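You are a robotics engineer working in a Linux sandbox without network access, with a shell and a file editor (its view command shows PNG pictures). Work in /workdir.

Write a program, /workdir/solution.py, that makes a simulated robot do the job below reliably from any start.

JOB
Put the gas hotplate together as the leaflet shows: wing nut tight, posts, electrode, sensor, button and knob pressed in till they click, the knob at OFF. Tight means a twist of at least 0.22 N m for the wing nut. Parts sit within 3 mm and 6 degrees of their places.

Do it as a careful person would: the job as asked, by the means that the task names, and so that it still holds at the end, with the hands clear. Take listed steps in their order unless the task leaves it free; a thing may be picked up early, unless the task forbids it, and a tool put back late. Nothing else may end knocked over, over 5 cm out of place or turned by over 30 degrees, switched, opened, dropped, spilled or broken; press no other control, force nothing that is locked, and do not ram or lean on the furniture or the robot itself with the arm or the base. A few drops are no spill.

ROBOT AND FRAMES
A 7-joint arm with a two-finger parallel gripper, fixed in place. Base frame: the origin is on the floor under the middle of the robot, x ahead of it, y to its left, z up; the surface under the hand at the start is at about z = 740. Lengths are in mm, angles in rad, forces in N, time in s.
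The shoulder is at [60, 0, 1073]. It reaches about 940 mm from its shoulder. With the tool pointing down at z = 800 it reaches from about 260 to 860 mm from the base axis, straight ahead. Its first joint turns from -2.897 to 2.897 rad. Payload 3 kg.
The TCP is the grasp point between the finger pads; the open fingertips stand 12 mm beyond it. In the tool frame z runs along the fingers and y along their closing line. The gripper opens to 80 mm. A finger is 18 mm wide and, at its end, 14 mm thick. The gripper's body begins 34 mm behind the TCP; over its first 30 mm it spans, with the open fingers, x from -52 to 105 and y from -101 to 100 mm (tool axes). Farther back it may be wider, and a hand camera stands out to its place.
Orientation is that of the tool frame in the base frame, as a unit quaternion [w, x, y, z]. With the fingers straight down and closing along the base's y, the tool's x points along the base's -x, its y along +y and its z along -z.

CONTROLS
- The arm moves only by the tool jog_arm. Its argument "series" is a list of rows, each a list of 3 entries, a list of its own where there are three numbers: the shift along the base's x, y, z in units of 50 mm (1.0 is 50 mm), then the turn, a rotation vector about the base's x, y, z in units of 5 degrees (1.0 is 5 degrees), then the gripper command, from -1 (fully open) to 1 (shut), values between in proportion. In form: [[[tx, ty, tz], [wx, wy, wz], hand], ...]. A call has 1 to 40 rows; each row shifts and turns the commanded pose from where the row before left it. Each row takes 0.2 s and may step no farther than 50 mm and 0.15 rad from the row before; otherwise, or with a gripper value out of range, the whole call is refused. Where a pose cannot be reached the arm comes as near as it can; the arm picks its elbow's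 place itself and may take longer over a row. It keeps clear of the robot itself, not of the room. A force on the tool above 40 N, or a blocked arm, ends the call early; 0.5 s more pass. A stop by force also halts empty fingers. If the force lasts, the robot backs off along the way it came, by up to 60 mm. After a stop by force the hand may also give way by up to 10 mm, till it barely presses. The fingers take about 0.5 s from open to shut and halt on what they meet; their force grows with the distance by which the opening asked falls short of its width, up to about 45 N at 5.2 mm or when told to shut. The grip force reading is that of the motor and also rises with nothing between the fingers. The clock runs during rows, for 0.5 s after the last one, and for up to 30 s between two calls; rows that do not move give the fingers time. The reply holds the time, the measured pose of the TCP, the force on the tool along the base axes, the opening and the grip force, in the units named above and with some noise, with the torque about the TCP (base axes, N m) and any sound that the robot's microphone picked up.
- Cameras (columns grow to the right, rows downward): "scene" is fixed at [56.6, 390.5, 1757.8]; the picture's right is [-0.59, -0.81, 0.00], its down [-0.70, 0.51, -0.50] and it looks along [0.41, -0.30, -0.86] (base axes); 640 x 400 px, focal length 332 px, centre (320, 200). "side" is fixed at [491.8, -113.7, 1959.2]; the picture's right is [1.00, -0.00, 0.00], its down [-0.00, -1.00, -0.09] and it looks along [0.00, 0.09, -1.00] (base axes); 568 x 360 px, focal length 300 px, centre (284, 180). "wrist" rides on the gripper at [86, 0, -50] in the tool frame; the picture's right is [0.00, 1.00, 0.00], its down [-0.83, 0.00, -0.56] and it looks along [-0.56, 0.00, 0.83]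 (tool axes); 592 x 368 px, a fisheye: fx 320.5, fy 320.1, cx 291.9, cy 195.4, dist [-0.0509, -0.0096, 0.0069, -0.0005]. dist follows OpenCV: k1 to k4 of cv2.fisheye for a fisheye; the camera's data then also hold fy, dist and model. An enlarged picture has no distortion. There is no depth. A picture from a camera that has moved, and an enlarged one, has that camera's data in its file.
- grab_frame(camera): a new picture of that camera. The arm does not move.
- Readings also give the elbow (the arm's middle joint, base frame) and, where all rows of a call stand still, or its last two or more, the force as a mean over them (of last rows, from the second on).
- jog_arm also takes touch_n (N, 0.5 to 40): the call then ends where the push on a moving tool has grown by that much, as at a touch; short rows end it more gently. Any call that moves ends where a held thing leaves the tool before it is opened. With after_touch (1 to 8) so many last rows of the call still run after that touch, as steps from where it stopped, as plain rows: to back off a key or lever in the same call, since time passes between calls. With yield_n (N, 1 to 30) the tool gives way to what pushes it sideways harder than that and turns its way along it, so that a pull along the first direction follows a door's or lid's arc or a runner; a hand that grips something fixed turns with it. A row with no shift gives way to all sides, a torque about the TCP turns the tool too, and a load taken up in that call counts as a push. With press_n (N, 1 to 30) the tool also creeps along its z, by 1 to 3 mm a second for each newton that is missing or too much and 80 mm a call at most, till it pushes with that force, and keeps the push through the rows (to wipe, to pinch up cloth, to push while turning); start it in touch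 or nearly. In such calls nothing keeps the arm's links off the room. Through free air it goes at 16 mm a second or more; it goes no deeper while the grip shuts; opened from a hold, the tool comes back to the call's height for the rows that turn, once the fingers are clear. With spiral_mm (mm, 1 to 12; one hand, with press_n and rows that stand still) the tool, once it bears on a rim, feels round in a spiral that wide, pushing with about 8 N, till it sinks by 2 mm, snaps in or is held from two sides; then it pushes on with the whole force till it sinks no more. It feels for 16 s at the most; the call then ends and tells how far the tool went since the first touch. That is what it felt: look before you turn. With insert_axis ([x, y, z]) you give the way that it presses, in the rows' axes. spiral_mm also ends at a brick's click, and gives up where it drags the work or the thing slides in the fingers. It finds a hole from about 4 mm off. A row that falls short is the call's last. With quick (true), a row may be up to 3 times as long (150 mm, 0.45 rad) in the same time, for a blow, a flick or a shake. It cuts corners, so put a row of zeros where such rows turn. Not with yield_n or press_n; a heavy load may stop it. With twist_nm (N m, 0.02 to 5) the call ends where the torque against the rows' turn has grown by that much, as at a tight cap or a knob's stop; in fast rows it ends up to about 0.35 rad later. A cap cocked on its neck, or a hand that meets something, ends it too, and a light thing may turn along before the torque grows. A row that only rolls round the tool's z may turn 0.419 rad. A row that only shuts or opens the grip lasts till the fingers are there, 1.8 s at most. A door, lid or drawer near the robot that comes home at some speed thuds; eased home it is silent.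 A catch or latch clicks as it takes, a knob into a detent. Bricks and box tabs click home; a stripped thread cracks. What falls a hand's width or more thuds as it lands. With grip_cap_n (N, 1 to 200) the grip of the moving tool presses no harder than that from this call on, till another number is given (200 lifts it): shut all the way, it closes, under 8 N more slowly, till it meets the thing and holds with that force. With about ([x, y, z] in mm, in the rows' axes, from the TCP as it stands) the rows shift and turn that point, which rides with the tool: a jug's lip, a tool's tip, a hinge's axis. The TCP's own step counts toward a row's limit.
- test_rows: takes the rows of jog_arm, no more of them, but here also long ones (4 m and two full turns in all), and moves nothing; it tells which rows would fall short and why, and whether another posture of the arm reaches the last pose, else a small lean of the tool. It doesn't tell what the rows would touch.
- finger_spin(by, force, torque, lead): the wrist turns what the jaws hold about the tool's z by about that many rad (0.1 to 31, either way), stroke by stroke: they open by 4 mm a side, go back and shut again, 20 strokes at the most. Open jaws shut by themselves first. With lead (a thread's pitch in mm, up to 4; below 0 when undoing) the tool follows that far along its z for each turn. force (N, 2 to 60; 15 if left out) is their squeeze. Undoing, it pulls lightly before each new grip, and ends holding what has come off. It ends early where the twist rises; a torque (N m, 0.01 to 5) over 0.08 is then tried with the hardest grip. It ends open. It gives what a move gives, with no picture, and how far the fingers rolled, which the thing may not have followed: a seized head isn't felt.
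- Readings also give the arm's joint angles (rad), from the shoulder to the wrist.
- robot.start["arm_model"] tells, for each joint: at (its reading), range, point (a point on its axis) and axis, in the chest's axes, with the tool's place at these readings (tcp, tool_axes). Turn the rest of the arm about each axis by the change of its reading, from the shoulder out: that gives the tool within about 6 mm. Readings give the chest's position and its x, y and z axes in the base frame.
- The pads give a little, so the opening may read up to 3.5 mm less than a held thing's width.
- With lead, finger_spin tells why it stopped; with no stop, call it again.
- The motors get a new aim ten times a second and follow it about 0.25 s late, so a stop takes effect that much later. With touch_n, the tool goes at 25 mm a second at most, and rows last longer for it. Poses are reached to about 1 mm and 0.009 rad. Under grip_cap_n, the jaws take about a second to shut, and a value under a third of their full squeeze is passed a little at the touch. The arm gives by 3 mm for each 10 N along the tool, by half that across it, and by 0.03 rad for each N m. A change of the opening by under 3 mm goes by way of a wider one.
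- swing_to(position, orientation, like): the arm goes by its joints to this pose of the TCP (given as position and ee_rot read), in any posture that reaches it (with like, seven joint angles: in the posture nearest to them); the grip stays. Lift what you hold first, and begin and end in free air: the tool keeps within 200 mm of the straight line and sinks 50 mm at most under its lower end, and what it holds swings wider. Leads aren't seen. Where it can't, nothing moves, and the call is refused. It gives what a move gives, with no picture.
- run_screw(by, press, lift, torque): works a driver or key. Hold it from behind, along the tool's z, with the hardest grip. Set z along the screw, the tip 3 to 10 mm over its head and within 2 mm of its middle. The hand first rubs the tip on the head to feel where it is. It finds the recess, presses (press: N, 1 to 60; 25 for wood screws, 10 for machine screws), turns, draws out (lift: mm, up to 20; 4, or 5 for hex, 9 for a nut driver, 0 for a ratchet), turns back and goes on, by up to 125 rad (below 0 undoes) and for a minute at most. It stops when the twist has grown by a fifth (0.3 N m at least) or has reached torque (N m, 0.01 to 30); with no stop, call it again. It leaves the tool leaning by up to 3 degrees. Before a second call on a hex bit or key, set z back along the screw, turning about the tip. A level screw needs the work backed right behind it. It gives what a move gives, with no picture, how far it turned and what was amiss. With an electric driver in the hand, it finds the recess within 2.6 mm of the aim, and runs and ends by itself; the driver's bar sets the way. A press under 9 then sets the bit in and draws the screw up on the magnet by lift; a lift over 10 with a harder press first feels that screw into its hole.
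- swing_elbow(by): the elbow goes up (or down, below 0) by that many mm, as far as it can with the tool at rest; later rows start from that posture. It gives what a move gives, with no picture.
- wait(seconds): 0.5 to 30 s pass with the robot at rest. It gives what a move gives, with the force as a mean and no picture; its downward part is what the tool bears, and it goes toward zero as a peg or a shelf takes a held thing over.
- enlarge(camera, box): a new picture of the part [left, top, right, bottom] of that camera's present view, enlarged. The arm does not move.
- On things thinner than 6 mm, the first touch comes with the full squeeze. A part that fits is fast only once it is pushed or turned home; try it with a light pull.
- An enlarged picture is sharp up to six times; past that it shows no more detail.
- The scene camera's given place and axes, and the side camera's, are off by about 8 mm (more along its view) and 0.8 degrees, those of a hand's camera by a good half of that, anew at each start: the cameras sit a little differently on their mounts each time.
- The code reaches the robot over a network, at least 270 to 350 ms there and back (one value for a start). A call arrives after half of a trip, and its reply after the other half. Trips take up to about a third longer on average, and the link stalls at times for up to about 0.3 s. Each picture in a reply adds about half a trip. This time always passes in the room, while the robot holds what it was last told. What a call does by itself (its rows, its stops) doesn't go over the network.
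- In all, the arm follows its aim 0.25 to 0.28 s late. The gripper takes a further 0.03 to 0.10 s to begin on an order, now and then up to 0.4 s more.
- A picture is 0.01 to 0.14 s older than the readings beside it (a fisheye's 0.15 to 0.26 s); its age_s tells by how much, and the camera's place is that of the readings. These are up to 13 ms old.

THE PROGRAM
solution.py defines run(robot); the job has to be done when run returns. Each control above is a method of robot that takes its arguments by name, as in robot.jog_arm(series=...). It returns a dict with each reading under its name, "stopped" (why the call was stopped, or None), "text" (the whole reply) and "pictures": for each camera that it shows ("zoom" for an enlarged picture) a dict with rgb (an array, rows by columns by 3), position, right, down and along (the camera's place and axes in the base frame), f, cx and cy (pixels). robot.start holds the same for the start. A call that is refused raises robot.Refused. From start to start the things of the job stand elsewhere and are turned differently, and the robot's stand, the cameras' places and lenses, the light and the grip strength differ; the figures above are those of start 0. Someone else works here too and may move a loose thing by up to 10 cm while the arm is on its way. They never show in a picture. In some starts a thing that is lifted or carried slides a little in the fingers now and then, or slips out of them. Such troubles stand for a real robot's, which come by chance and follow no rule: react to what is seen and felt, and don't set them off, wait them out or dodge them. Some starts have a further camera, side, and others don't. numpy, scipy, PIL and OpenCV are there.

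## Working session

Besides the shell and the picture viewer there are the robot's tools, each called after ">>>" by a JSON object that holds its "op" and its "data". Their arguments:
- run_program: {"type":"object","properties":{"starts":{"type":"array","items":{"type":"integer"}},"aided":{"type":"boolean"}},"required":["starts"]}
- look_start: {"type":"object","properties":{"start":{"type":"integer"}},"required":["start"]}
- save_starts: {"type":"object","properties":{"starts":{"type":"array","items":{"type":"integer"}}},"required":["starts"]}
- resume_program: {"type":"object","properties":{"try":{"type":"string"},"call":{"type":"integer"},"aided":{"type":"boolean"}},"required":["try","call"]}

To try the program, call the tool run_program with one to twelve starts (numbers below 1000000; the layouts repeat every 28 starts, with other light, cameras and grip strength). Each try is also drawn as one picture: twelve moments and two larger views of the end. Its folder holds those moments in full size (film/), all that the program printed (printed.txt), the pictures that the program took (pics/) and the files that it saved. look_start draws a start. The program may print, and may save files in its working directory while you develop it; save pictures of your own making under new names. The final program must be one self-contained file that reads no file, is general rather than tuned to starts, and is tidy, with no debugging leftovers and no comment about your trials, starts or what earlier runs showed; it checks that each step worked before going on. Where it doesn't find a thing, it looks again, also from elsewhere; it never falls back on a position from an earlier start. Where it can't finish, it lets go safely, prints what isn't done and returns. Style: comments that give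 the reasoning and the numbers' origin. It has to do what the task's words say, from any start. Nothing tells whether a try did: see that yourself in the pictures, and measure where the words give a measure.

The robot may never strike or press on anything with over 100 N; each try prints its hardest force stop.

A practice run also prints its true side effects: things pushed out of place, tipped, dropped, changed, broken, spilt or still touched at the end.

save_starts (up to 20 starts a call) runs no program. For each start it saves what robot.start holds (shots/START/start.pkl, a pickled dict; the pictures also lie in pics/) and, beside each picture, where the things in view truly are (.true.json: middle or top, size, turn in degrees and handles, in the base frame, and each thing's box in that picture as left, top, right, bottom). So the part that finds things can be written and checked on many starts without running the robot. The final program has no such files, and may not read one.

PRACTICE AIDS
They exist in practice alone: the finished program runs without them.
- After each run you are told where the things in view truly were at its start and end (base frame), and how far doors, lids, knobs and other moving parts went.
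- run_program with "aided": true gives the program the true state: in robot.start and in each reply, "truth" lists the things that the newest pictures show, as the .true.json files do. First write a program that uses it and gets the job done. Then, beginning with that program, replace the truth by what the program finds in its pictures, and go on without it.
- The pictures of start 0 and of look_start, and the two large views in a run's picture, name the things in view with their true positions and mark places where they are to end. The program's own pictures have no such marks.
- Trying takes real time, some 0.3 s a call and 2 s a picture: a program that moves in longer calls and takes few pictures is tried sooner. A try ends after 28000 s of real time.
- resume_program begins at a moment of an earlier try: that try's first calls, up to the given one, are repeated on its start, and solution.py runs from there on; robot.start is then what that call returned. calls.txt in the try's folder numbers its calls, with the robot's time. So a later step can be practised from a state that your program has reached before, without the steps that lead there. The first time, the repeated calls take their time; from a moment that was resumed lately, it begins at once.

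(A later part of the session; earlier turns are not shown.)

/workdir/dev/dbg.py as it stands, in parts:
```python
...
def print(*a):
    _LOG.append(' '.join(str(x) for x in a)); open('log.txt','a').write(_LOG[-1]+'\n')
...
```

```bash
cd /workdir; cat dev/src/80_moves.py
```

```text
# ---------------------------------------------------------------- picking up and putting down

# A grip is the tool's pose on the part. It is taken at pose, in the posture start, and brings the part to
# target, in the posture end.
Transfer = namedtuple("Transfer", "cost grip pose start target end opening askew", defaults=(80, False))
Drag = namedtuple("Drag", "cost pose start shift")

SLIDE = 5.5  # how far a part may slide down between the pads and still be held


def tip_depth(lean):
    """How far the lowest corner of a leaning finger lies below the TCP."""
    return 12 * np.cos(np.radians(lean)) + 9 * abs(np.sin(np.radians(lean)))


def grips_from_above(height, yaws=range(0, 360, 15), leans=(0,)):
    """Tool poses in a part's frame, each with a cost; a lean gains reach but is second best."""
    return [(move(z=height + tip_depth(lean) - 12) @ pointing_down(yaw, lean), abs(lean) / 6)
            for lean in leans for yaw in yaws]


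def any_way_round(pose, step=15):
    return np.array([pose @ turn(Z, yaw) for yaw in range(0, 360, step)])


class Mover:
    """Carries parts from where they lie to where they are wanted."""

    def __init__(self, hand, eye, scene):
        self.hand, self.eye, self.scene = hand, eye, scene
        self.held = self.grip = self.origin = None

    def obstacles(self, part):
        """The map without the part itself; only an arm's spigot can be in the hand's way."""
        world = self.scene.map(but=part)
        if part.kind is ARM:
            world.add(carry(part.pose, ARM.spigot))
        return world

    def plan(self, part, grips, width, targets, surcharge=0.0):
        """The easiest pair of a grip and a target, or None if the hand has no room for any."""
        grips, costs = map(np.array, zip(*grips))
        world, poses = self.obstacles(part), part.pose @ grips
        starts, effort = self.hand.rate(world, poses, width + 9)
        best = self.pair(part, grips, poses, starts, costs + effort, width, targets, surcharge)[0]
        return best and best._replace(opening=self.room_to_open(world, best.pose, width))

    def pair(self, part, grips, poses, starts, costs, width, targets, surcharge):
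        """Adds to each grip's cost that of its easiest target; returns the best transfer and its grip's index."""
        world, best, index = self.scene.map(but=part), None, None
        costs = costs + 0.2 * length(starts - self.hand.q)
        for k in np.argsort(costs)[:60]:
            if not costs[k] + np.min(surcharge) + 0.7 < (best.cost if best else np.inf):
                break
            ends, total = self.hand.rate(world, targets @ grips[k], width + 9)
            total += costs[k] + surcharge + 0.15 * length(ends - starts[k])
            j = total.argmin()
            if total[j] < (best.cost if best else np.inf):
                best, index = Transfer(total[j], grips[k], poses[k], starts[k], targets[j], ends[j]), k
        return best, index

    def arrange(self, part, grips, width, targets, surcharge=0.0):
        """The plan for a part; one that is hemmed in is drawn clear instead, and has to be measured again."""
        transfer = self.plan(part, grips, width, targets, surcharge)
        if transfer is None and not (part.kind in PEGS and tilt_of(part.pose) < 45):
            self.drag(part, self.plan_drag(part, grips, width, targets, surcharge))
            raise Trouble(f"the {part.kind.name} was hemmed in, and has been drawn clear")
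        return transfer

    def free_shifts(self, part, world):
        """Straight ways along which a part can slide without climbing anything or falling far."""
        shifts = np.array([(*polar(distance, bearing), 0) for distance in (12, 24, 38, 54, 72, 92)
                           for bearing in range(0, 360, 15)])
        solid = carry(part.pose, part.kind.solid[::len(part.kind.solid) // 200])
        ways = solid + np.linspace(0, 1, 16)[:, None, None, None] * shifts[:, None]
        buried = (ways[..., 2] < world.under(ways) - 3).mean(-1)
        middles = ways.mean(2)
        fall = world.under(middles[0]) - world.under(middles).min(0)
        return shifts[(buried.max(0) < buried[0] + 0.006) & (fall < 10) & self.scene.on_table(middles[-1], 20)]

    def fingertip_poses(self, part):
        """Poses of the shut fingertips on top of a part, each with a cost: flat on it, or with one edge."""
        body, alone = BODIES[part.kind], HeightMap()
        alone.add(carry(part.pose, part.kind.solid))
        spots = [body.middle] + [spot for spot in body.core[::2] if 8 < length(spot - body.middle) < 25]
        touches = [(0, x, y) for x, y in ((0, 0), (7, 0), (-7, 0), (0, 10), (0, -10))]
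        touches += [(lean, -9 * np.sign(lean), 0) for lean in (20, -20, 35, -35, 48)]
        poses, costs = map(np.array, zip(*(
            (move(*carry(part.pose, spot)) @ pointing_down(yaw, lean) @ move(-x, -y, -12),
             abs(lean) / 20 + 0.5 * bool(x or y) + length(spot - body.middle) / 15)
            for spot in spots for lean, x, y in touches for yaw in range(0, 360, 15))))
        poses[:, 2, 3] -= alone.headroom(carry(poses, finger_points(0)), 2)
        return poses, costs

    def plan_drag(self, part, grips, width, targets, surcharge=0.0):
        """The best way to draw a part to where one of the grips has room, or None."""
        hand, world, pose = self.hand, self.scene.map(but=part), part.pose
        holds, tolls = map(np.array, zip(*grips))

        def promise(shift):
            poses = move(*shift) @ pose @ holds
            stretch = np.maximum(40 - hand.kin.spare_reach(poses), 0) ** 2 / 100
            return (tolls + stretch + world.crowding(poses, width + 9)).min() + length(shift) / 40

        tips, costs = self.fingertip_poses(part)
        starts, effort = hand.rate(world, tips, 0)
        order = np.argsort(costs + effort)[:min(150, np.isfinite(effort).sum())]
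        tips, starts, costs = tips[order], starts[order], (costs + effort)[order]
        shifts, drags = self.free_shifts(part, world) if len(order) else [], []
        for hope, shift in sorted(((promise(shift), shift) for shift in shifts), key=lambda s: s[0])[:40]:
            if len(drags) == 4 or np.isinf(hope):
                break
            ends, solved = hand.kin.solve(move(*shift) @ tips, starts, 15, 0)
            total = costs + np.max([world.crowding(move(*share * shift) @ tips, 0) for share in (0.3, 0.6, 1)], 0)
            total[~solved | np.isinf(hand.kin.strain(ends))] = np.inf
            if np.isfinite(total.min()):
                part.pose, k = move(*shift) @ pose, total.argmin()
                transfer, part.pose = self.plan(part, grips, width, targets, surcharge), pose
                if transfer:
                    drags.append(Drag(transfer.cost + total[k] / 2 + length(shift) / 40, tips[k], starts[k], shift))
        return min(drags, key=lambda drag: drag.cost, default=None)

    def drag(self, part, drag):
        """The pads grip far better than the table does, so 3 N on a part's top take it along."""
        if drag is None:
            raise Trouble(f"the hand has no room to take the {part.kind.name}")
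        hand = self.hand
        hand.set_opening(0)
        self.hover(self.scene.map(), drag.pose, drag.start, 20)
        if abs(self.lower(drag.pose, 2, beyond=7, step=1.5)) < 6:
            hand.go(move(*drag.shift) @ hand.aim, step=4, press_n=3)
            part.pose = move(*drag.shift) @ part.pose
        hand.rise(50, step=8)

    def plan_askew(self, part, width, targets, surcharge):
        """For an arm or a fallen peg that cannot be drawn clear either: the fingers come down askew and off centre.

        Shutting then sweeps the bar to the middle and into line, from up to about 60 degrees off.
        Few such poses are free, so the best of many random ones are improved step by step.
        """
        if part.kind is ARM:
            roll = ARM.uppermost(part.pose)
            to_bar, half, half_length = turn(X, roll), ARM.half_height(roll), 49
        else:
            body = BODIES[part.kind]
            to_bar, half, half_length = move(*body.middle) @ turn(Y, -90), body.thickness, np.ptp(body.core) / 2 + 4
        bar, kin = part.pose @ to_bar, self.hand.kin
        world, others = self.scene.map(), self.scene.map(but=part)
        outline = carry(inverse(to_bar), part.kind.solid[::40])

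        def build(choices):
            place, skew, pitch, tip, offset, lift, opening, side = choices.T
            poses, grips = np.tile(np.eye(4), (2, len(choices), 1, 1))
            for stack, angles in ((poses, (skew + 180 * (side > 0), pitch, tip)),
                                  (grips, (180 * (side > 0), pitch, 0 * tip))):
                stack[:, :3, :3] = Rotation.from_euler("ZYX", np.stack(angles, 1), True).as_matrix() * [-1, 1, -1]
            slope = np.abs(poses[:, 2, 1])
            height = tip_depth(pitch) + slope * (opening / 2 + 14) + lift - half
            poses[:, :3, 3] = grips[:, :3, 3] = np.stack([place, 0 * place, height], 1)
            poses[:, :2, 3] += (offset * (opening / 2 - 8))[:, None] * poses[:, :2, 1]
            bite = 2 * half - lift - slope * (opening / 2 + 20)  # how far the higher pad reaches down the bar
            touch = np.abs(place) + 9 / np.cos(np.radians(skew)) + 6 * np.abs(np.tan(np.radians(skew)))
            swept = carry(bar @ poses @ inverse(grips), outline + 3 * Z)
            cost = (np.abs(skew) / 25 + np.abs(offset) * opening / 30 + np.abs(tip) / 8 + np.abs(pitch) / 40
                    + np.maximum(8 - bite, 0) ** 2 / 4 + np.maximum(touch + 7 - half_length, 0) ** 2 / 20
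                    + 100 * (swept[..., 2] < others.under(swept)).mean(1))
            shutting = np.concatenate([finger_points(opening * share, TIP) for share in (0, 0.33, 0.66)], 1)
            cost += 20 * ~others.clears(carry(bar @ poses, shutting), 0, 0)
            return bar @ poses, to_bar @ grips, opening, cost

        def score(choices):
            poses, _, opening, cost = build(choices)
            fingers, palm = carry(poses, finger_points(opening)[:, ::2]), carry(poses, PALM[::2])
            margins = (fingers, 2, 1, 10), (fingers, 4, 1, 2), (palm, 6, 3, 10), (palm, 10, 7, 3)
            for points, aside, above, toll in margins:
                lack = np.maximum(above - world.headroom(points, aside), 0)
                cost += toll * ((lack > 0) + lack / 50)
            spare = kin.spare_reach(poses)
            return cost + np.maximum(30 - spare, 0) ** 2 / 80 + 15 * (spare < 7)

        low = np.array([5 - half_length, -66, -50, -10, -1, 1.5, 20, -1])
        high = np.array([half_length - 5, 66, 50, 10, 1, 7, 80, 1])
        choices = np.random.uniform(low, high, (16, 1000, 8))
        choices = np.concatenate([batch[np.argsort(score(batch))[:8]] for batch in choices])
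        for spread in np.geomspace(0.15, 0.02, 20):
            noise = np.random.normal(0, spread, (8, *choices.shape)) * (np.arange(8) > 0)[:, None, None]
            trials = np.clip(choices + noise * (high - low), low, high)
            scores = score(trials.reshape(-1, 8)).reshape(8, -1)
            choices = trials[scores.argmin(0), np.arange(len(choices))]
        poses, grips, openings, costs = build(choices)
        starts, effort = self.hand.rate(world, poses, openings)
        best, k = self.pair(part, grips, poses, starts, np.where(costs < 20, costs + effort, np.inf),
                            width, targets, surcharge)
        return best and best._replace(opening=openings[k], askew=True)

    @staticmethod
    def room_to_open(world, pose, width):
        """The widest of a few openings that crowds the fingers no more than the narrowest."""
        openings = np.minimum(width + np.array([26, 18, 13, 9]), 80)
        return openings[world.crowding(np.array([pose] * 4), openings).argmin()]

    def hover(self, world, pose, q, height):
        above = move(z=height) @ pose
        self.hand.travel(world, above, self.hand.kin.solve(above[None], q[None], 10, 0)[0][0])

    def grasp(self, part, transfer, width):
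        """Comes down on a part and shuts; the width read shows whether it is between the pads."""
        hand, pose = self.hand, transfer.pose
        hand.set_opening(transfer.opening)
        self.hover(self.scene.map(), pose, transfer.start, 55)
        if not self.scene.still_there(part):
            raise Trouble(f"the {part.kind.name} has been moved")
        if not hand.go(pose, step=6, touch_n=5):
            raise Trouble(f"the fingers met something at the {part.kind.name}")
        # Shutting centres the part between the pads and squares it to them; the rest of the offset stays.
        shift, spin = difference(inverse(pose) @ hand.pose, np.eye(4))
        self.grip = transfer.grip @ move(shift[0], 0, shift[2]) @ turn(Y, spin[1])
        if transfer.askew:  # a gentle pinch shoves nothing aside; the full squeeze comes above the drum's rim
            hand.set_opening(0, grip_cap_n=6)
            hand.rise(90 if hand.width > width - 2 else 0, step=6)
        hand.set_opening(0, grip_cap_n=200)
        if abs(hand.width - width) > 2:
            hand.go(pose, step=6, touch_n=3)
            hand.set_opening(transfer.opening)
            self.scene.misses += [part.centre] * part.rough
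            raise Trouble(f"the fingers missed the {part.kind.name}")
        self.held, self.origin = part, (pose, transfer.start)
        # It may slide down in the fingers, or swing down where it is pinched near one end.
        solid = carry(inverse(self.grip), part.kind.solid[::23])
        hand.load = np.vstack([solid + 10 * Z] + [move(z=length(solid).max())[None, :3, 3]] * transfer.askew)
        hand.held_width = hand.width
        self.scene.parts.remove(part)

    def fetch(self, part, transfer, width, height):
        """Picks a part up and holds it this high over its target; returns the tool's pose at the target."""
        if transfer is None:
            raise Trouble(f"the hand has no room to take the {part.kind.name}")
        self.grasp(part, transfer, width)
        if not transfer.askew:
            self.hand.reach(move(z=25) @ self.hand.aim, step=5)
        goal = transfer.target @ self.grip
        # The part may have slid down in the fingers, so the last 25 mm go by touch.
        self.hover(self.scene.map(), goal, transfer.end, height + 25)
        self.lower(move(z=height) @ goal, 3, beyond=0, step=5)
        return goal

    def lower(self, goal, force, beyond=3, step=2):
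        """Goes down till the force has grown by that much; returns how far above goal that was."""
        self.hand.go(move(z=-beyond) @ goal, step=step, touch_n=force)
        return self.hand.pose[2, 3] - goal[2, 3]

    def feel_for_hole(self, goal, force):
        """Lets the robot search in a spiral with what bears on a rim; returns the height left."""
        self.hand.go(self.hand.aim, settle=6, press_n=force, spiral_mm=5, insert_axis=[0, 0, -1])
        return self.hand.pose[2, 3] - goal[2, 3]

    def insert(self, goal, forces):
        """Lowers a part that may rub in its hole, or miss it by a little; True if it is home.

        A part that has slid down in the fingers is home that much sooner, and firm there.
        """
        before = np.inf
        for force in forces:
            gap = self.lower(goal, force)
            if gap < 1.2 or (gap < SLIDE and before - gap < 0.6):
                return True
            before = gap
        return gap < SLIDE or self.feel_for_hole(goal, forces[-1]) < SLIDE

    def feel_height(self, top, force=2):
        """Touches a level surface with the shut fingertips; returns how far above that pose it lies."""
        hand, world = self.hand, self.scene.map()
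        grips, costs = map(np.array, zip(*grips_from_above(12, leans=(0, 20, -20))))
        q, effort = hand.rate(world, move(z=3) @ top @ grips, 0)
        k = (costs + effort + 0.5 * length(q - hand.q)).argmin()
        hand.set_opening(0)
        self.hover(world, top @ grips[k], q[k], 16)
        gap = self.lower(top @ grips[k], force, beyond=4 + force, step=1.5)
        hand.rise(force + 2, step=1.5)
        hand.rise(25, step=12)
        return gap

    def let_go(self, pose, width, fitted=False, rough=False):
        """Opens, rises clear and notes that the part now lies at this pose."""
        part, hand = self.held, self.hand
        part.pose, part.fitted, part.rough, self.held = pose, fitted, rough, None
        hand.release(self.room_to_open(self.scene.map(), hand.pose, width))
        self.scene.parts.append(part)
        hand.rise(55, step=12)

    def recover(self):
        """After trouble: puts back what is held, or else sets it down; and brings the hand clear."""
        hand = self.hand
        with suppress(Trouble):
            if hand.load is not None:
                pose, q = self.origin
                hand.rise(25, step=8)
                self.hover(self.scene.map(), pose, q, 25)
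                self.lower(pose, 3, step=4)
                return self.let_go(pose @ inverse(self.grip), hand.width, rough=self.held.rough)
        with suppress(Trouble):
            if hand.load is not None:
                hand.rise(TABLE - hand.pose[2, 3], step=4, touch_n=3)
        if self.held is not None:
            self.scene.parts.append(Part(self.held.kind, hand.pose @ inverse(self.grip), fallen=True))
        self.held = None
        hand.release(max(hand.opening, min(hand.width + 10, 80)))
        hand.rise(70, step=12)
```

```bash
cd /workdir; cat dev/src/85_steps.py dev/src/90_run.py
```

```text
# ---------------------------------------------------------------- the leaflet's steps

# How each pressed part is held: the TCP's height on it and the width read. Then how far it is raised
# from its place at the start to its seat, and how far above that it first meets its socket or stem.
Fit = namedtuple("Fit", "height width raised entry leans")
PEG_LEANS = (0, 10, -10, 20, -20, 30, -30)
PRESSED = {ELECTRODE: Fit(46, 12.0, 19.8, 15, PEG_LEANS), SENSOR: Fit(43, 10.8, 19.8, 15, PEG_LEANS),
           POST: Fit(75, 15.6, 14.0, 13, PEG_LEANS), BUTTON: Fit(17, 18.0, 60.3, 13, PEG_LEANS),
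           KNOB: Fit(15, 35.8, 60.2, 13, PEG_LEANS)}
HANDLE_WIDTH = 22.0
ARM_WIDTHS = {0: 12.8, 90: 12.0, 180: 12.8, 270: 12.0}  # as read between the pads, by the face that is up


def arm_grips(roll, leans, places, tips=(0,)):
    """Grips from the side of one face, leaning along the bar; the fingertips stop short of the far face.

    Tipping the hand sideways lifts one end of its body over the drum's rim.
    """
    return [(turn(X, roll + tip) @ move(place, 0, tip_depth(lean) - ARM.half_height(roll) + short + abs(tip) / 3)
             @ pointing_down(yaw, lean), abs(lean) / 30 + abs(place) / 40 + (short - 2) / 2 + abs(tip) / 4)
            for short in (2, 5) for place in places for yaw in (0, 180) for lean in leans for tip in tips]


class Assembly:
    def __init__(self, robot):
        self.hand = Hand(robot)
        self.eye = Eye(self.hand)
        self.scene = Scene(self.hand, self.eye)
        self.mover = Mover(self.hand, self.eye, self.scene)

    def look_round(self):
        self.scene.find_drum()
        self.scene.calibrate()
        self.scene.survey()

    def ready(self, kind, seats):
        """The next loose part of a kind, set on its feet if it has fallen over."""
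        for _ in range(5):
            part = self.scene.locate(kind, seats)
            if tilt_of(part.pose) < 15:
                return part
            self.set_upright(part)
        raise Trouble(f"the {kind.name} does not stay upright")

    def set_upright(self, part):
        """Turns a part about the level line between the pads: the hand leans one way, then the other.

        It is set down where it last stood. One that is upside down, or hemmed in, is just laid on its side.
        """
        mover, body = self.mover, BODIES[part.kind]
        home, spin, tilt = self.scene.homes.get(part.kind), turn(Z, body.spin), tilt_of(part.pose)
        if home is None:
            home = self.scene.loose(PLATE)[0].pose @ move(z=PLATE_TOP)
        heading = np.degrees(np.arctan2(part.pose[1, 2], part.pose[0, 2])) + 360 * np.random.rand() * (tilt > 170)
        part.pose = move(*carry(part.pose, body.middle)) @ turn(Z, heading) @ turn(Y, tilt) @ spin @ move(*-body.middle)
        skin = carry(part.pose, body.skin)
        ground, grips = max(skin[:, 2].min(), np.median(self.scene.map(but=part).under(skin))), []
        for hold in body.holds:
            level = inverse(spin) @ move(z=hold) @ turn(Y, -tilt)
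            room = (part.pose @ level)[2, 3] - ground
            grips += [(level @ move(z=max(tip_depth(lean) + 1.5 - room, 0)) @ pointing_down(yaw, lean), abs(lean) / 50)
                      for yaw in (0, 180) for lean in range(-50, 51, 10)]

        def resting(place, tilts):
            poses = [turn(Y, tilt) @ spin @ move(*-body.middle) for tilt in tilts]
            poses = [move(z=6 - carry(pose, body.skin)[:, 2].min()) @ pose for pose in poses]
            return np.concatenate([any_way_round(place, 30) @ pose for pose in poses])

        if part.kind in PEGS:  # it stands only in its hole
            transfer = mover.plan(part, grips, body.width, any_way_round(home) @ spin)
            if transfer:
                if not mover.insert(mover.fetch(part, transfer, body.width, 20), (3, 5)):
                    raise Trouble(f"the {part.kind.name} does not go into the rack")
                return mover.let_go(transfer.target, body.width)
            beds = resting(self.scene.loose(PLATE)[0].pose @ move(z=PLATE_TOP), (90,))
            transfer = (mover.plan(part, grips, body.width, beds) or mover.plan_askew(part, body.width, beds, 0)
                        or mover.arrange(part, grips, body.width, beds))
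        else:  # let go at a tilt of up to 25 degrees, it falls on its feet
            transfer = mover.arrange(part, grips, body.width, resting(home, (0, 12, 24, 90, 105)),
                                     np.repeat((0, 0.5, 2, 15, 16), 12))
        mover.lower(mover.fetch(part, transfer, body.width, 10), 1.5, beyond=8, step=1.5)
        mover.let_go(move(z=-6) @ transfer.target, body.width, rough=True)

    def is_seated(self, part, seats):
        """A part that has slipped out of the fingers over its seat may have dropped right into it."""
        for seat in seats:
            shift, spin = difference(seat, part.pose)
            if length(shift[:2]) < 3 and abs(shift[2]) < 3 and length(spin) < 12:
                part.pose, part.fitted = seat, True
        return part.fitted

    def fit_hub(self):
        """The hub's hexagon has its corners between the holes; the holes must face the saddles."""
        mover, seats = self.mover, any_way_round(self.scene.drum @ upright(0, 0, 22, 30), 60)
        hub = self.ready(HUB, seats[:1])
        if self.is_seated(hub, seats):
            return
        # The palm would meet the stud, so the hub is held by its top and drops the last 3 mm.
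        transfer = mover.arrange(hub, grips_from_above(31), 58.3, move(z=7) @ seats)
        goal = move(z=-4) @ mover.fetch(hub, transfer, 58.3, 66)
        # The hexagon is 10 mm high.
        if mover.lower(goal, 4, beyond=0, step=3) > 3 and mover.lower(goal, 8, beyond=0) > 3:
            if mover.feel_for_hole(goal, 6) > 3:
                raise Trouble("the hub does not go onto the hexagon")
        mover.let_go(move(z=-7) @ transfer.target, 58.3, fitted=True)

    def free_seats(self):
        taken = [arm.centre for arm in self.scene.all(ARM) if arm.fitted]
        return np.array([seat for seat in self.scene.arm_seats()
                         if all(length(seat[:3, 3] - centre) > 20 for centre in taken)])

    def urgency(self, arm):
        """First an arm that has fallen or is on the plate, which has to be free for the others; then the nearest."""
        return not arm.fallen, not arm.rough, not self.on_plate(arm), length(arm.centre[:2])

    def fit_arms(self, count):
        """Seats arms till there are that many in the drum."""
        if any(arm.fallen for arm in self.scene.all(ARM)):
            self.scene.check_arms()
        while len(self.free_seats()) > 6 - count:
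            self.scene.locate(PLATE)
            self.fit_arm()
            self.scene.check_arms()
            if any(arm.fallen for arm in self.scene.all(ARM)):
                raise Trouble("an arm does not lie in its seat")

    def fit_arm(self):
        """Brings one arm to a seat, by way of the plate where it has to be turned over.

        Level fingers cannot roll a bar that lies on the table. So it is taken with the hand leaning
        along it, stood on its end on the plate, taken again from the side of its ports and laid down.
        """
        mover, purpose = self.mover, None
        for _ in range(7):
            if purpose != "stand":
                arm = self.scene.locate(ARM, order=self.urgency)
            purpose, transfer, width = self.plan_arm(arm)
            if purpose == "drag":
                mover.drag(arm, transfer)
                continue
            if purpose == "seat":
                goal = mover.fetch(arm, transfer, width, 40)  # high enough to clear the stud, should it have slid
                if not mover.insert(goal, (4, 7, 10)):
                    raise Trouble("the spigot does not go into the hub")
                return mover.let_go(transfer.target, width, fitted=True)
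            goal = mover.fetch(arm, transfer, width, 12)
            # One that has swung down in the fingers meets the plate early, and is pushed level again.
            if mover.lower(goal, 1.5, beyond=8, step=1.5) > 14 and purpose == "bed":
                mover.lower(goal, 7, beyond=0, step=2)
            mover.let_go(transfer.target, width + 14)
        raise Trouble("the arm cannot be brought to its seat")

    def plan_arm(self, arm):
        """The next move of an arm: to a seat, onto its end, or just to where there is room."""
        plan, roll = self.mover.plan, ARM.uppermost(arm.pose)
        if abs(arm.pose[2, 0]) > 0.9:  # it may slide along while it hangs upright, so it is measured again
            return "bed", plan(arm, self.standing_grips(arm.pose), ARM_WIDTHS[0], self.beds(0)), ARM_WIDTHS[0]
        grips = arm_grips(roll, (0, 12, -12, 24, -24, 35, -35, 45, -45), range(-22 if roll else -33, 34, 11),
                          (0, 5, -5, 10, -10) if arm.rough else (0,))
        width, options = ARM_WIDTHS[roll], []

        def best():
            return min((option for option in options if option[1]), key=lambda o: o[1].cost, default=(None, None))

        def wanting(cost):
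            return best()[1] is None or best()[1].cost > cost

        if roll == 0:
            options.append(("seat", plan(arm, grips, width, self.free_seats())))
        elif arm.flat:
            options.append(("stand", plan(arm, grips, width, *self.stands(arm))))
        # One more move is worth about as much as working near a joint's end or close to other things.
        if wanting(6) and not (self.on_plate(arm) and best()[1]):
            options.append(("bed", plan(arm, grips, width, self.beds(roll), 5)))
        if wanting(10) and not self.on_plate(arm):
            options.append(("drag", self.mover.plan_drag(arm, grips, width, self.beds(roll), 5)))
        if wanting(30):
            options.append(("bed", self.mover.plan_askew(arm, width, self.beds(roll), 6)))
        return *best(), width

    def on_plate(self, arm):
        return length(arm.centre - self.scene.loose(PLATE)[0].centre) < 130

    def beds(self, roll):
        """An arm lying on the plate; ports up, it rests on its spigot and its far end."""
        rest = move(z=11.5) @ turn(Y, 6.6) if roll == 0 else move(z=ARM.half_height(roll)) @ turn(X, -roll)
        plate = self.scene.loose(PLATE)[0].pose
        return any_way_round(plate @ move(z=PLATE_TOP), 20) @ rest

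    @staticmethod
    def standing_grips(pose):
        """Grips on the upper half of a standing arm, from the side of its ports and a little above."""
        up = np.sign(pose[2, 0])
        grips = arm_grips(0, (-25, 25, -35, 35, -45, 45), (16 * up,))
        return [(grip, cost) for grip, cost in grips[:len(grips) // 2] if (pose @ grip)[2, 2] < 0]

    def stands(self, arm):
        """An arm on either end on the plate, each with the cost of taking it from there and laying it down."""
        world, plate = self.scene.map(but=arm), self.scene.loose(PLATE)[0]
        spot = upright(*plate.pose[:2, 3], TABLE + PLATE_TOP + 49, yaw_of(self.scene.drum)) @ move(-40)
        stands, costs = [], []
        for end in (90, -90):
            poses = any_way_round(spot) @ turn(Y, end)
            best = np.inf
            for grip, cost in self.standing_grips(poses[0]):
                onward = self.hand.rate(world, self.beds(0) @ grip, 22)[1].min()
                best = np.minimum(best, self.hand.rate(world, poses @ grip, 22)[1] + cost + onward)
            stands += list(poses[np.isfinite(best)])
            costs += list(best[np.isfinite(best)])
        if not stands:
            raise Trouble("there is no room to stand an arm on the plate")
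        return np.array(stands), np.array(costs) - min(costs)

    def fit_cover(self):
        mover, seats = self.mover, any_way_round(self.scene.drum @ move(z=62.5))
        cover = self.ready(COVER, seats[:1])
        if self.is_seated(cover, seats):
            return
        transfer = mover.arrange(cover, grips_from_above(15), 57.3, seats)
        goal = mover.fetch(cover, transfer, 57.3, 30)
        if not mover.insert(goal, (4, 7, 10)):
            raise Trouble("the cover does not go down on the arms")
        mover.let_go(transfer.target, 57.3, fitted=True)

    def fit_nut(self):
        """The nut is held by its body, set on the stud and spun down until it turns too hard."""
        mover, hand, seats = self.mover, self.hand, any_way_round(self.scene.drum @ move(z=73.5))
        nut = self.ready(NUT, move(z=6) @ seats[:12:2])
        transfer = mover.arrange(nut, grips_from_above(14, (0, 180)), 16.6, seats)
        goal = mover.fetch(nut, transfer, 16.6, 22)
        # The thread takes hold 9 mm above the cover; 5 mm higher, the nut would stand on the stud's tip.
        gap = mover.lower(goal, 3, beyond=-6, step=1.5)
        if gap > 12.5:
            gap = mover.feel_for_hole(goal, 4)
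        if not 6.5 < gap < 12 + SLIDE:
            raise Trouble("the wing nut does not meet the stud")
        hand.load = None
        for _ in range(7):  # a call makes about 3 mm
            stopped = hand.note(hand.robot.finger_spin(by=25, force=20, torque=0.35, lead=1.25))["stopped"]
            hand.aim, hand.opening = hand.pose, hand.width
            travel = gap - (hand.pose[2, 3] - goal[2, 3])
            self.dbg_nut = travel
            # The strokes slip at about 0.3 N m, and say so; otherwise the twist has reached the 0.35 asked for.
            slipped = re.search(r"about ([\d.]+) N m", stopped or "")
            if stopped and travel > 6.5 and (float(slipped[1]) > 0.24 if slipped else "torque" in stopped):
                return mover.let_go(transfer.target, 30, fitted=True)
            if travel > 14 and not stopped:
                raise Trouble("the wing nut does not take the thread")
        mover.let_go(transfer.target, 30, fitted=True)
        raise Stuck("the wing nut does not come tight on the cover")

    def press_in(self, kind, place):
        """Presses a part into its socket or onto its stem, a little harder each time, till it clicks."""
        mover, hand, how = self.mover, self.hand, PRESSED[kind]
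        seat = self.scene.drum @ move(*place, how.raised)
        part = self.ready(kind, [seat])
        # The knob's pointer runs along its x, and OFF is printed on the side away from the drum.
        targets = (seat @ turn(Z, 180))[None] if kind is KNOB else any_way_round(seat)
        transfer = mover.arrange(part, grips_from_above(how.height, leans=how.leans), how.width, targets)
        goal = mover.fetch(part, transfer, how.width, how.entry + 6)
        hand.snapped = False
        for force in (5, 8, 10):
            gap = mover.lower(goal, force, beyond=2 + force / 3, step=1.5)
            if gap > SLIDE + 2 and not hand.snapped:
                gap = mover.feel_for_hole(goal, force)
                goal = move(*(hand.pose - goal)[:2, 3]) @ goal
            if hand.snapped:
                break
        if not hand.snapped and gap > SLIDE + 2:
            raise Trouble(f"the {kind.name} does not go in")
        mover.let_go(transfer.target, how.width, fitted=True)
        # Held fingers add friction; a press from above does not.
        for force in (10, 14, 20):
            if not hand.snapped:
                mover.feel_height(transfer.target @ move(z=kind.solid[:, 2].max()), force)
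        if not hand.snapped:
            part.fitted, part.fallen = False, True
            raise Trouble(f"the {kind.name} does not click")
        self.scene.check_drum()

    def plate_path(self, plate):
        """Poses of the plate from the table to the posts, with its +x handle in the hand; and step sizes.

        It weighs 10 N, and the pads hold only a quarter of the moment that it has about a handle. So it
        goes like a wheelbarrow: tipped up on the other handle, drawn to the nearest post, levered over
        that, and slid on till the ring on its underside can drop round all three posts.
        """
        frame = self.scene.drum @ turn(Z, -90)

        def tipped(pose, tilt):
            pose = pose @ move(-203, 0, 11) @ turn(Y, -tilt) @ move(203, 0, -11)
            feet = carry(pose, [(-133, 0, 0), (-203, 0, 11)])[:, 2] - (0, 5)  # the ring, the handle's rounded end
            return move(z=TABLE - feet.min()) @ pose

        def on_post(tilt, contact):
            return frame @ move(-107, 0, 100) @ turn(Y, -tilt) @ move(-contact, 0, -6)

        # At 14 degrees the handle is above the drum's rim; from then on the underside stays 25 mm over the post.
        found, plate = plate, self.scene.homes[PLATE]
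        if plate[:3, 0] @ frame[:3, 0] < 0:
            plate = plate @ turn(Z, 180)
        path = [(tipped(plate, tilt), 10) for tilt in (0, 5, 14)]
        for share, tilt, place in ((0.4, 21, -275), (0.9, 28, -150), (1, 36, -85)):
            shift, spin = difference(frame @ move(place), plate)
            aside = (1 - share) * (shift @ frame[:3, 1])
            path.append((tipped(frame @ move(place, -aside) @ turn(Z, (share - 1) * spin[2]), tilt), 12))
        # At 36 degrees the underside clears the drum's rim and meets the post 34 mm behind its middle.
        path += [(on_post(36, -34.5), 6)] + [(on_post(tilt, -30), 6) for tilt in (30, 23, 16, 9)]
        path += [(on_post(9, -107), 5), (on_post(4, -107), 2), (on_post(0, -107), 2)]
        # If it has slipped out of the fingers on the way, it goes on from the nearest of these poses that lifts it.
        ends = np.array([200 * X, -200 * X])
        apart = [length(carry(pose, ends) - carry(found, ends)).sum()
                 + 1000 * (carry(pose, ends)[0, 2] < carry(found, ends)[0, 2] + 5) for pose, _ in path]
        return [(found, 6)] + path[np.argmin(apart):]

    def take_plate(self, plate, path):
        """Grips the +x handle in the way that lets the arm follow the whole path most easily."""
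        hand, world = self.hand, self.scene.map()
        grips = np.array([move(place) @ grip for place in (180, 192)
                          for grip, _ in grips_from_above(14, (0, 180), range(-30, 31, 10))])
        starts, costs = hand.rate(world, plate.pose @ grips, 34)
        q, worst = starts, np.zeros(len(grips))
        for pose in path:
            q, solved = hand.kin.solve(pose @ grips, q, 20, 0.1)
            worst = np.maximum(worst, np.where(solved, hand.kin.strain(q), np.inf))
        k = (costs + worst + (grips[:, 0, 3] - 180) / 12).argmin()
        self.dbg_plate = costs, worst
        if np.isinf(costs[k] + worst[k]):
            raise Trouble("the hand has no room to take the plate")
        pose = plate.pose @ grips[k]
        opening = self.mover.room_to_open(world, pose, HANDLE_WIDTH + 3)
        self.mover.grasp(plate, Transfer(0, grips[k], pose, starts[k], None, None, opening), HANDLE_WIDTH)

    def fit_plate(self):
        scene, hand, mover = self.scene, self.hand, self.mover
        if not any(plate.fitted for plate in scene.all(PLATE)):
            plate = scene.locate(PLATE)
            if plate.pose[:3, 0] @ scene.drum[:3, 1] > 0:
                plate.pose = plate.pose @ turn(Z, 180)
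            path = self.plate_path(plate.pose)
            self.take_plate(plate, [pose for pose, _ in path])
            for done, (pose, step) in enumerate(path):
                if not hand.go(pose @ mover.grip, step=step):
                    hand.go(*(pose @ mover.grip for pose, _ in path[done::-1]), step=8)
                    mover.let_go(path[0][0], HANDLE_WIDTH)
                    raise Trouble("the plate was stopped on its way")
                self.watch_plate()
            mover.let_go(path[-1][0], HANDLE_WIDTH, fitted=True)
        self.centre_plate(scene.all(PLATE)[0])

    def centre_plate(self, plate):
        """The ring leaves some play, and may have come down on a post: looks, corrects, and feels."""
        scene, mover = self.scene, self.mover
        for _ in range(4):
            seat = scene.check_plate(plate)
            shift, spin = difference(seat, plate.pose)
            if length(shift[:2]) < 1.8 and abs(spin[2]) < 3:
                tops = [scene.drum @ move(*socket, PLATE_SEAT + PLATE_TOP) for socket in POST_SOCKETS]
                if all(abs(mover.feel_height(top)) < 2.5 for top in tops):
                    return
            self.take_plate(plate, [seat])
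            self.hand.go(seat @ mover.grip, step=1, settle=2)
            mover.let_go(seat, HANDLE_WIDTH, fitted=True)
        raise Trouble("the plate does not settle on the posts")

    def watch_plate(self):
        pass


def leaflet_steps(job):
    steps = [("survey", job.look_round), ("hub", job.fit_hub)]
    steps += [(f"burner arm {count}", partial(job.fit_arms, count)) for count in range(1, 7)]
    steps += [("cover", job.fit_cover), ("wing nut", job.fit_nut)]
    pressed = [(ELECTRODE, WHITE_SOCKET), (SENSOR, COPPER_SOCKET), *((POST, socket) for socket in POST_SOCKETS),
               (BUTTON, SPARK_STEM), (KNOB, VALVE_SHAFT)]
    steps += [(kind.name, partial(job.press_in, kind, place)) for kind, place in pressed]
    return steps + [("plate", job.fit_plate)]


def achieve(job, name, step):
    for attempt in range(12):
        try:
            if attempt and job.scene.homes:  # whatever went wrong may have shifted the drum
                job.scene.check_drum()
            step()
            print(f"{name}: done")
            return True
        except Trouble as trouble:
            print(f"{name}: {trouble}")
            job.mover.recover()
            if isinstance(trouble, Stuck):
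                break
    return False


def run(robot):
    job = Assembly(robot)
    steps = leaflet_steps(job)
    while steps and achieve(job, *steps[0]):
        del steps[0]
    job.hand.rise(100)
    if steps:
        print("Not done:", ", ".join(name for name, _ in steps))
```

```bash
cd /workdir; cat dev/dbg.py; echo ------; cat dev/offscene.py; echo ------; cat /tmp/t1.py; echo -----; cat dev/fault.py; echo ----; cat dev/late.py; cat dev/f.sh dev/g.sh dev/build.sh
```

```text
# ---- dev instrumentation
import time as _time, traceback as _tb, pickle as _pk
np.set_printoptions(precision=1,suppress=True,linewidth=220)
_S=dict(calls=0,t=0,truth=[],aided=False,views=[])
_T0=_time.time()
class _Over(BaseException): pass
def _wrap(cls,name,after=None,before=None):
    old=getattr(cls,name)
    def new(self,*a,**k):
        if before: before(self,*a,**k)
        r=old(self,*a,**k)
        if after: after(self,r,*a,**k)
        return r
    setattr(cls,name,new)
def _p(*a): print('   [%d %.0fs]'%(_S['calls'],_S['t']),*a)
class _Robot:
    def __init__(s,r): s._r=r; s.start=r.start; s.Refused=r.Refused; _S['aided']='truth' in r.start
    def __getattr__(s,n):
        f=getattr(s._r,n)
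        def g(**k):
            r=f(**k); _S['calls']+=1
            if _S['calls']>_S.get('budget',900) or _time.time()-_T0>_S.get('wall',2100): raise _Over()
            _S['t']=r.get('time_s',_S['t'])
            _S['tq']=r.get('wrist_torque',_S.get('tq'))
            if 'truth' in r: _S['truth']=r['truth']
            for l in r['text'].split('\n'):
                if l.startswith('heard') : _p(l)
            if r['stopped'] and 'touch_n' not in k: _p(n,'STOPPED',r['stopped'])
            if n=='finger_spin' or 'spiral_mm' in k: _p(n,[l for l in r['text'].split('\n') if not l.startswith(('joint','elbow','chest','ee_rot','time'))])
            return r
        return g
_NAMES={'hub':'hub','cover':'cover','wing nut':'wing nut','button':'button','knob':'knob','post':'post','electrode':'electrode','sensor':'sensor','burner arm':'burner arm','plate':'crepe'}
def _true(kind,pose):
    if not _S['aided'] or kind.name not in _NAMES: return ''
    c=carry(pose,(0,0,-5.5) if kind is ARM else (0,0,(kind.solid[:,2].min()*(kind in PEGS)+kind.solid[:,2].max())/2))
    T=[t for t in _S['truth'] if _NAMES[kind.name] in t['name']]
    if not T: return 'no truth'
    t=min(T,key=lambda t:length(np.array(t['centre'])-c))
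    return 'true-est %s yaw %s/%.0f tilt %s/%.0f'%(np.array(t['centre'])-c,t['yaw'],yaw_of(pose),t['tilt'],tilt_of(pose))
def _loc(S,p): return carry(inverse(S.drum),p.centre).round()
_wrap(Scene,'calibrate',lambda s,r:_p('drum',s.drum[:3,3],'%.2f'%yaw_of(s.drum),'mount',s.eye.mount[:3,3],difference(s.eye.mount,np.eye(4))[1],'table',carry(inverse(s.drum),s.table[:3,3])))
_wrap(Scene,'take_stock',lambda s,r,v:_p('stock',' '.join('%s%s'%(p.kind.name[-4:],_loc(s,p)[:2].astype(int)) for p in s.parts if not p.fitted)))
_wrap(Scene,'locate',lambda s,p,*a,**k:(p.kind is not PLATE or len(s.all(POST))==sum(q.fitted for q in s.all(POST))) and _p('located',p.kind.name,_loc(s,p),('roll %d flat %s'%(ARM.uppermost(p.pose),p.flat)) if p.kind is ARM else '',_true(p.kind,p.pose)))
_wrap(Scene,'search',lambda s,r,k,v,w,c=None,reach=0,**kw:(c is not None and (not r or reach>50)) and _p('search',k.name,reach,len(r)))
_wrap(Scene,'check_drum',lambda s,r:_p('drum',s.drum[:3,3],'%.2f'%yaw_of(s.drum)))
_wrap(Mover,'lower',lambda s,r,g,f,**k:(k.get('step')!=5 or r>1.5) and _p('lower %.1f N gap %.1f'%(f,r),s.hand.force,'w',s.hand.width))
def _g(s,part,T,w): _p('grasp',part.kind.name,'cost %.1f tilt %.0f open %.0f'%(T.cost,180-tilt_of(T.pose),T.opening),'askew' if T.askew else '')
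_wrap(Mover,'grasp',lambda s,r,*a:_p('held w',s.hand.width),_g)
def _f(s,goal,part,*a):
    if _S['aided']:
        s.hand.robot.grab_frame(camera='wrist'); _p('in hand',_true(part.kind,s.hand.pose@inverse(s.grip)),'w',s.hand.width)
_wrap(Mover,'fetch',_f)
_wrap(Assembly,'plan_arm',lambda s,r,a:_p('plan',r[0]))
_run=run
def run(robot):
    t0=_time.process_time()
    try: _run(_Robot(robot))
    except _Over: print('!!! OVER BUDGET')
    except Exception: print(_tb.format_exc()[-1500:])
    import resource; _p('end cpu %.0f mem %d'%(_time.process_time()-t0,resource.getrusage(0).ru_maxrss/1000))
def _wp(s):
    r=s.hand.robot.grab_frame(camera='wrist'); f=s.hand.force
    if _S['aided']:
        r=s.hand.robot.grab_frame(camera='scene'); _p('plate',_true(PLATE,s.hand.pose@inverse(s.mover.grip)),f,_S.get('tq'),'w',s.hand.width,[(t['centre'],t['yaw'],t['tilt']) for t in r['truth'] if 'drum' in t['name']])
Assembly.watch_plate=_wp
_wrap(Scene,'check_plate',lambda s,r,p:_p('check plate',difference(r,p.pose),_true(PLATE,p.pose)))
_ach=achieve
def achieve(job,name,step):
    _S['budget']=min(_S['calls']+_S.get('per step',320),1300)
    try: ok=_ach(job,name,step)
    except Exception:
        print(_tb.format_exc()[-900:]); ok=False
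        job.mover.held=None; job.hand.release(60); job.hand.rise(60)
    if not ok: print('!!! GAVE UP',name)
    return ok

_wrap(Assembly,'fit_nut',lambda s,r:_p('travel %.1f'%s.dbg_nut))
_wrap(Mover,'feel_for_hole',lambda s,r,*a:_p('spiral gap %.1f'%r))
def _rec(s):
    if s.held is not None and s.hand.load is None:
        D=inverse(s.scene.drum); _p('DROP',s.held.kind.name,'hand',carry(D,s.hand.pose[:3,3]).round(),'from',carry(D,s.origin[0][:3,3]).round())
        if _S['aided']:
            T=[]
            for c in ('scene','wrist'):
                T+=[(tuple(carry(D,t['centre']).round()),t['tilt']) for t in s.hand.robot.grab_frame(camera=c)['truth'] if _NAMES[s.held.kind.name] in t['name']]
            known=[carry(D,p.centre) for p in s.scene.all(s.held.kind)]
            _p('  now',[(np.array(c),t) for c,t in set(T) if all(length((k-c)[:2])>10 for k in known)])
_wrap(Mover,'recover',None,_rec)
import builtins as _b, collections as _c
_LOG=[]
def print(*a):
    _LOG.append(' '.join(str(x) for x in a)); open('log.txt','a').write(_LOG[-1]+'\n')
_run2=run
def run(robot):
    open('log.txt','w').close()
    _run2(robot)
    _b.print([l for l in _LOG if l.startswith(('!!!','Not done'))], 'drops',sum('DROP' in l for l in _LOG),'troubles',sum(not l.startswith((' ','!','T')) and not l.endswith('done') for l in _LOG),_LOG[-1])
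import zlib as _z
def _hunted(s,r,views,ground,drum,centre,reach,seats):
    kind=[k for k in BODIES if BODIES[k] is s][0]; J=_S['job']; T=[]
    if _S['aided']: T=[t for t in J.hand.robot.grab_frame(camera='wrist')['truth'] if _NAMES[kind.name] in t['name']]; _S['truth']=T
    _S['hunts']=_S.get('hunts',0)+1
    if _S['hunts']<60: open('hunt%02d.pkl'%_S['hunts'],'wb').write(_z.compress(_pk.dumps(dict(kind=kind.name,views=[dict(lens={k:x for k,x in v.lens.items() if k!='rgb'},rgb=v.rgb,pose=v.pose,open=v.open) for v in views],ground=ground.heights,centre=centre,reach=reach,seats=list(seats),truth=T,drum=J.scene.drum)),1))
    _p('find',_S['hunts'],kind.name,reach,len(views),'%.2f'%r[0][0],carry(inverse(J.scene.drum),carry(r[0][1],s.middle)).round(),_true(kind,r[0][1]))
_wrap(Body,'find',_hunted)
_wrap(Assembly,'look_round',None,lambda s:_S.update(job=s))
_wrap(Assembly,'set_upright',None,lambda s,p:_p('set upright',p.kind.name,'tilt %.0f'%tilt_of(p.pose)))
_wrap(Scene,'still_there',lambda s,r,p:r or _p('doubt',_true(p.kind,p.pose)))
_wrap(Mover,'drag',None,lambda s,p,d:d and _p('drag',p.kind.name,'cost %.1f tilt %.0f'%(d.cost,180-tilt_of(d.pose)),d.shift@s.scene.drum[:3,:3]))
------
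exec(open('/workdir/dev/off.py').read())
SC=pickle.load(open('/workdir/dev/sc2.pkl','rb')); K={k.name:k for k,_ in LOOSE+tuple((p,1) for p in PEGS)}
def job(n):
    st=pickle.load(open(f'/workdir/shots/{n}/start.pkl','rb')); J=Assembly(types.SimpleNamespace(start=st)); S=J.scene; d=SC[n]
    S.drum,S.table=d['drum'],d['table']; S.room.heights=d['room']; S.parts=[]
    for k,p,f in d['parts']:
        S.parts.append(Part(K[k],p)); S.parts[-1].flat=f
    return J
------
exec(open('/workdir/dev/offscene.py').read())
for n in map(int,sys.argv[1:]):
    J=job(n); S=J.scene; t=time.time(); out=[]
    for a in S.all(ARM):
        p,T,w=J.plan_arm(a); s='%s%.1f'%(p,T.cost) if T else 'NONE'
        if p=='drag':
            old=a.pose; a.pose=move(*T.shift)@old; p2,T2,_=J.plan_arm(a); s+='%s%s lean%.0f>%s%.1f'%(carry(inverse(S.drum),old[:3,3])[:2].round(),(T.shift@S.drum[:3,:3])[:2].round(),180-tilt_of(T.pose),p2,T2.cost); a.pose=old
        if T and getattr(T,'askew',0): s+='ASKEW%s'%carry(inverse(S.drum),a.pose[:3,3]).round()
        if p in('drag','bed') or not T: out.append(s)
    print(n,out,'%.0fs'%(time.time()-t))
-----

# ---- practice only: lets parts go on purpose, to exercise the recovery
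import random as _r
_F=dict(armed=None,n=0,seen=set(),step='')
_P={'burner arm':.25,'plate':.8,'post':.4}
def _letgo(hand,direction):
    rows=[[(direction*12/50).tolist(),[0,0,0],1-min(hand.width+14,80)/40]]*2+[[[0,0,0],[0,0,0],1-min(hand.width+14,80)/40]]*2+[[[0,0,0],[0,0,0],1]]*4
    _F['armed']=None; _F['n']+=1; _p('INJECT'); hand.note(hand.robot.jog_arm(series=rows)); hand.aim=hand.pose
def _arm(s,r,part,T,w):
    first=_F['step'] not in _F['seen']; seat=part.kind is not ARM or length((T.target[:3,3]-s.scene.drum[:3,3])[:2])<100
    _F['armed']=None
    if first and (seat or _r.random()<.2) and _F['n']<7:
        _F['seen'].add(_F['step'])
        if _r.random()<_P.get(part.kind.name,.45): _F['armed']=_r.randint(2,11) if part.kind is PLATE else _r.uniform(.15,1.1)
_wrap(Mover,'grasp',_arm)
_sw=Hand.swing
def _swing(s,goal,q):
    u=_F['armed']
    if isinstance(u,float) and s.load is not None:
        _F['armed']=None; u=min(u,1); part=s.q+u*(q-s.q); p=s.kin.forward(part[None])[0][0]; d=unit((goal-s.pose)[:3,3]*[1,1,0])*(u<1)
        _sw(s,p,part); _letgo(s,d)
    _sw(s,goal,q)
Hand.swing=_swing
def _wp2(s):
    if isinstance(_F['armed'],int):
        _F['armed']-=1
        if _F['armed']==0: _letgo(s.hand,0*X)
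Assembly.watch_plate=_wp2
_ach2=achieve
def achieve(job,name,step):
    _F['step']=name+str(_S['calls']); return _ach2(job,name,step)
----

_ls=leaflet_steps
def leaflet_steps(job): return [s for s in _ls(job) if not s[0].startswith(('burner','cover','wing'))]
#!/bin/bash
sed -E 's/true-est/d/; s/burner //g; s/located/loc/; s/ +/ /g; s/ [0-9]+s\]/]/; s/\[ /[/g; s/ tilt 0\/0//; s/flat //' $1/log.txt | grep -v "\] drum \[[^m]*$\|plan seat\|plan stand\|finger_spin \['\|jog_arm \['" | cut -c1-${2:-110}
#!/bin/bash
# troubles only, runs of equal lines folded
dev/f.sh $1 ${2:-100} | grep -v "^ \[[0-9]*\] \(find\|search\|plan\|held\|lower\|in hand\|grasp\|loc\|stock\|doubt\|drum\|INJECT\|heard\|spiral\|jog_arm\|set up\)" | uniq -c | sed -E 's/^ +1 //; s/^ +//'
#!/bin/bash
cd /workdir; cat dev/src/*.py $@ > solution.py; python3 -m pyflakes solution.py 2>/dev/null; python3 -c "import ast;ast.parse(open('solution.py').read())"
```

```bash
cd /workdir; cat dev/off.py; cat > /tmp/t2.py <<'E'
exec(open('/workdir/dev/offscene.py').read())
import matplotlib
E
python3 -c "import matplotlib; print(matplotlib.__version__)"; timeout 500 python3 /tmp/t1.py 7 3
```

```text
import glob,pickle,time,types,sys
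from PIL import Image
exec(''.join(open(f).read() for f in sorted(glob.glob('/workdir/dev/src/*.py'))))
np.set_printoptions(precision=1,suppress=True,linewidth=200)
LOGS={int(f.split('start')[1].split('/')[0]):f for f in glob.glob('/workdir/runs/0[12][09]_start*/log.pkl')}
def mkview(d,mount): return View(d['picture'],mount,types.SimpleNamespace(pose=d['pose'],width=d['width']))
def load(n):
    L=pickle.load(open(LOGS[n],'rb'))
    for k in L:
        if isinstance(L[k],list) and k!='truth': L[k]=[mkview(d,L['mount']) for d in L[k]]
    return L
def mont(ims,nc,out='/tmp/a.png',scale=1):
    ims=[np.clip(i,0,255).astype(np.uint8) for i in ims]
    if scale!=1: ims=[cv2.resize(i,None,fx=scale,fy=scale,interpolation=cv2.INTER_AREA) for i in ims]
    h=max(i.shape[0] for i in ims); w=max(i.shape[1] for i in ims)
    W=np.zeros((h*((len(ims)+nc-1)//nc),w*nc,3),np.uint8)
    for k,i in enumerate(ims):
        if i.ndim==2: i=np.dstack([i]*3)
        W[k//nc*h:k//nc*h+i.shape[0],k%nc*w:k%nc*w+i.shape[1]]=i
    Image.fromarray(W).save(out)
def draw(v,outline,pose,im=None,col=(255,0,255)):
    im=v.rgb.copy() if im is None else im
    for u in v.project(carry(pose,outline(carry(inverse(pose),v.pose[:3,3]))[:,:3])):
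        if np.abs(u).max()<5000: cv2.circle(im,(int(round(u[0]*16)),int(round(u[1]*16))),14,col,-1,cv2.LINE_AA,4)
    return im
def fit_shape(inst,make,par,slack=FLAT,sigmas=(4,3,2,1.5,1,1,.7,.7),free=None,tint=None):
    """inst: list of [views,pose]; make(par)->outline"""
    par=dict(par); keys=free or list(par)
    for sg in sigmas:
        H=np.eye(len(keys))*.3; g=np.zeros(len(keys)); sup=[]
        for it in inst:
            it[1],s=fit(it[0],make(par),it[1],slack,(sg,sg),tint); sup.append(s)
            for v in it[0]:
                e=carry(inverse(it[1]),v.pose[:3,3]); m=make(par)(e); P=carry(it[1],m[:,:3])
                px,n,off,w,seen=v.edges(P,m[:,3:]@it[1][:3,:3].T,np.ceil(2.5*sg+1),tint); J=[]
                for k in keys:
                    m2=make({**par,k:par[k]+.01})(e)
                    J.append(((v.project(carry(it[1],m2[:,:3]))[seen]-px)*n).sum(1)*100 if len(m2)==len(m) else 0*n[:,0])
                J=np.array(J).T; near=w*np.exp(-.5*(off/sg)**2); M=near.sum(1); t=(near*off).sum(1)/(M+1e-9); W=M/(M+.15)
                H+=(J.T*W)@J; g+=(J.T*W)@t
        for k,d in zip(keys,np.linalg.solve(H,g)): par[k]+=d
    print({k:round(float(x),2) for k,x in par.items()},np.round(sup,2).tolist()); return par
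def close(L,name): return [(k,L[k],[t for t in L['truth'] if tuple(t['centre'])==k[2]][0]) for k in L if isinstance(k,tuple) and name in k[1]]

def tpose(t,z=None): return upright(*t['centre'][:2],TABLE if z is None else z,t['yaw'])
def ortho(views,frame,xs,ys,cell,z):
    x,y=np.meshgrid(np.arange(*xs,cell),np.arange(*ys,cell)); acc=0;ws=0
    for v in views:
        px=v.project(carry(frame,np.stack([x,y,0*x+z],-1))); c=v.sample(v.rgb,px).astype(float); s=v.sample(v.open,px)>0; e=carry(inverse(frame),v.pose[:3,3])
        w=s*np.exp(-np.hypot(x-e[0],y-e[1])/15); acc=acc+c*w[...,None]; ws=ws+w
    return (acc/(ws[...,None]+1e-30))[::-1]
7 ['bed17.3ASKEW[ 167. -110.    7.]', 'NONE'] 23s
3 ['bed19.7ASKEW[175.  39.   6.]'] 21sTraceback (most recent call last):
  File "<string>", line 1, in <module>
    import matplotlib; print(matplotlib.__version__)
    ^^^^^^^^^^^^^^^^^
ModuleNotFoundError: No module named 'matplotlib'
```

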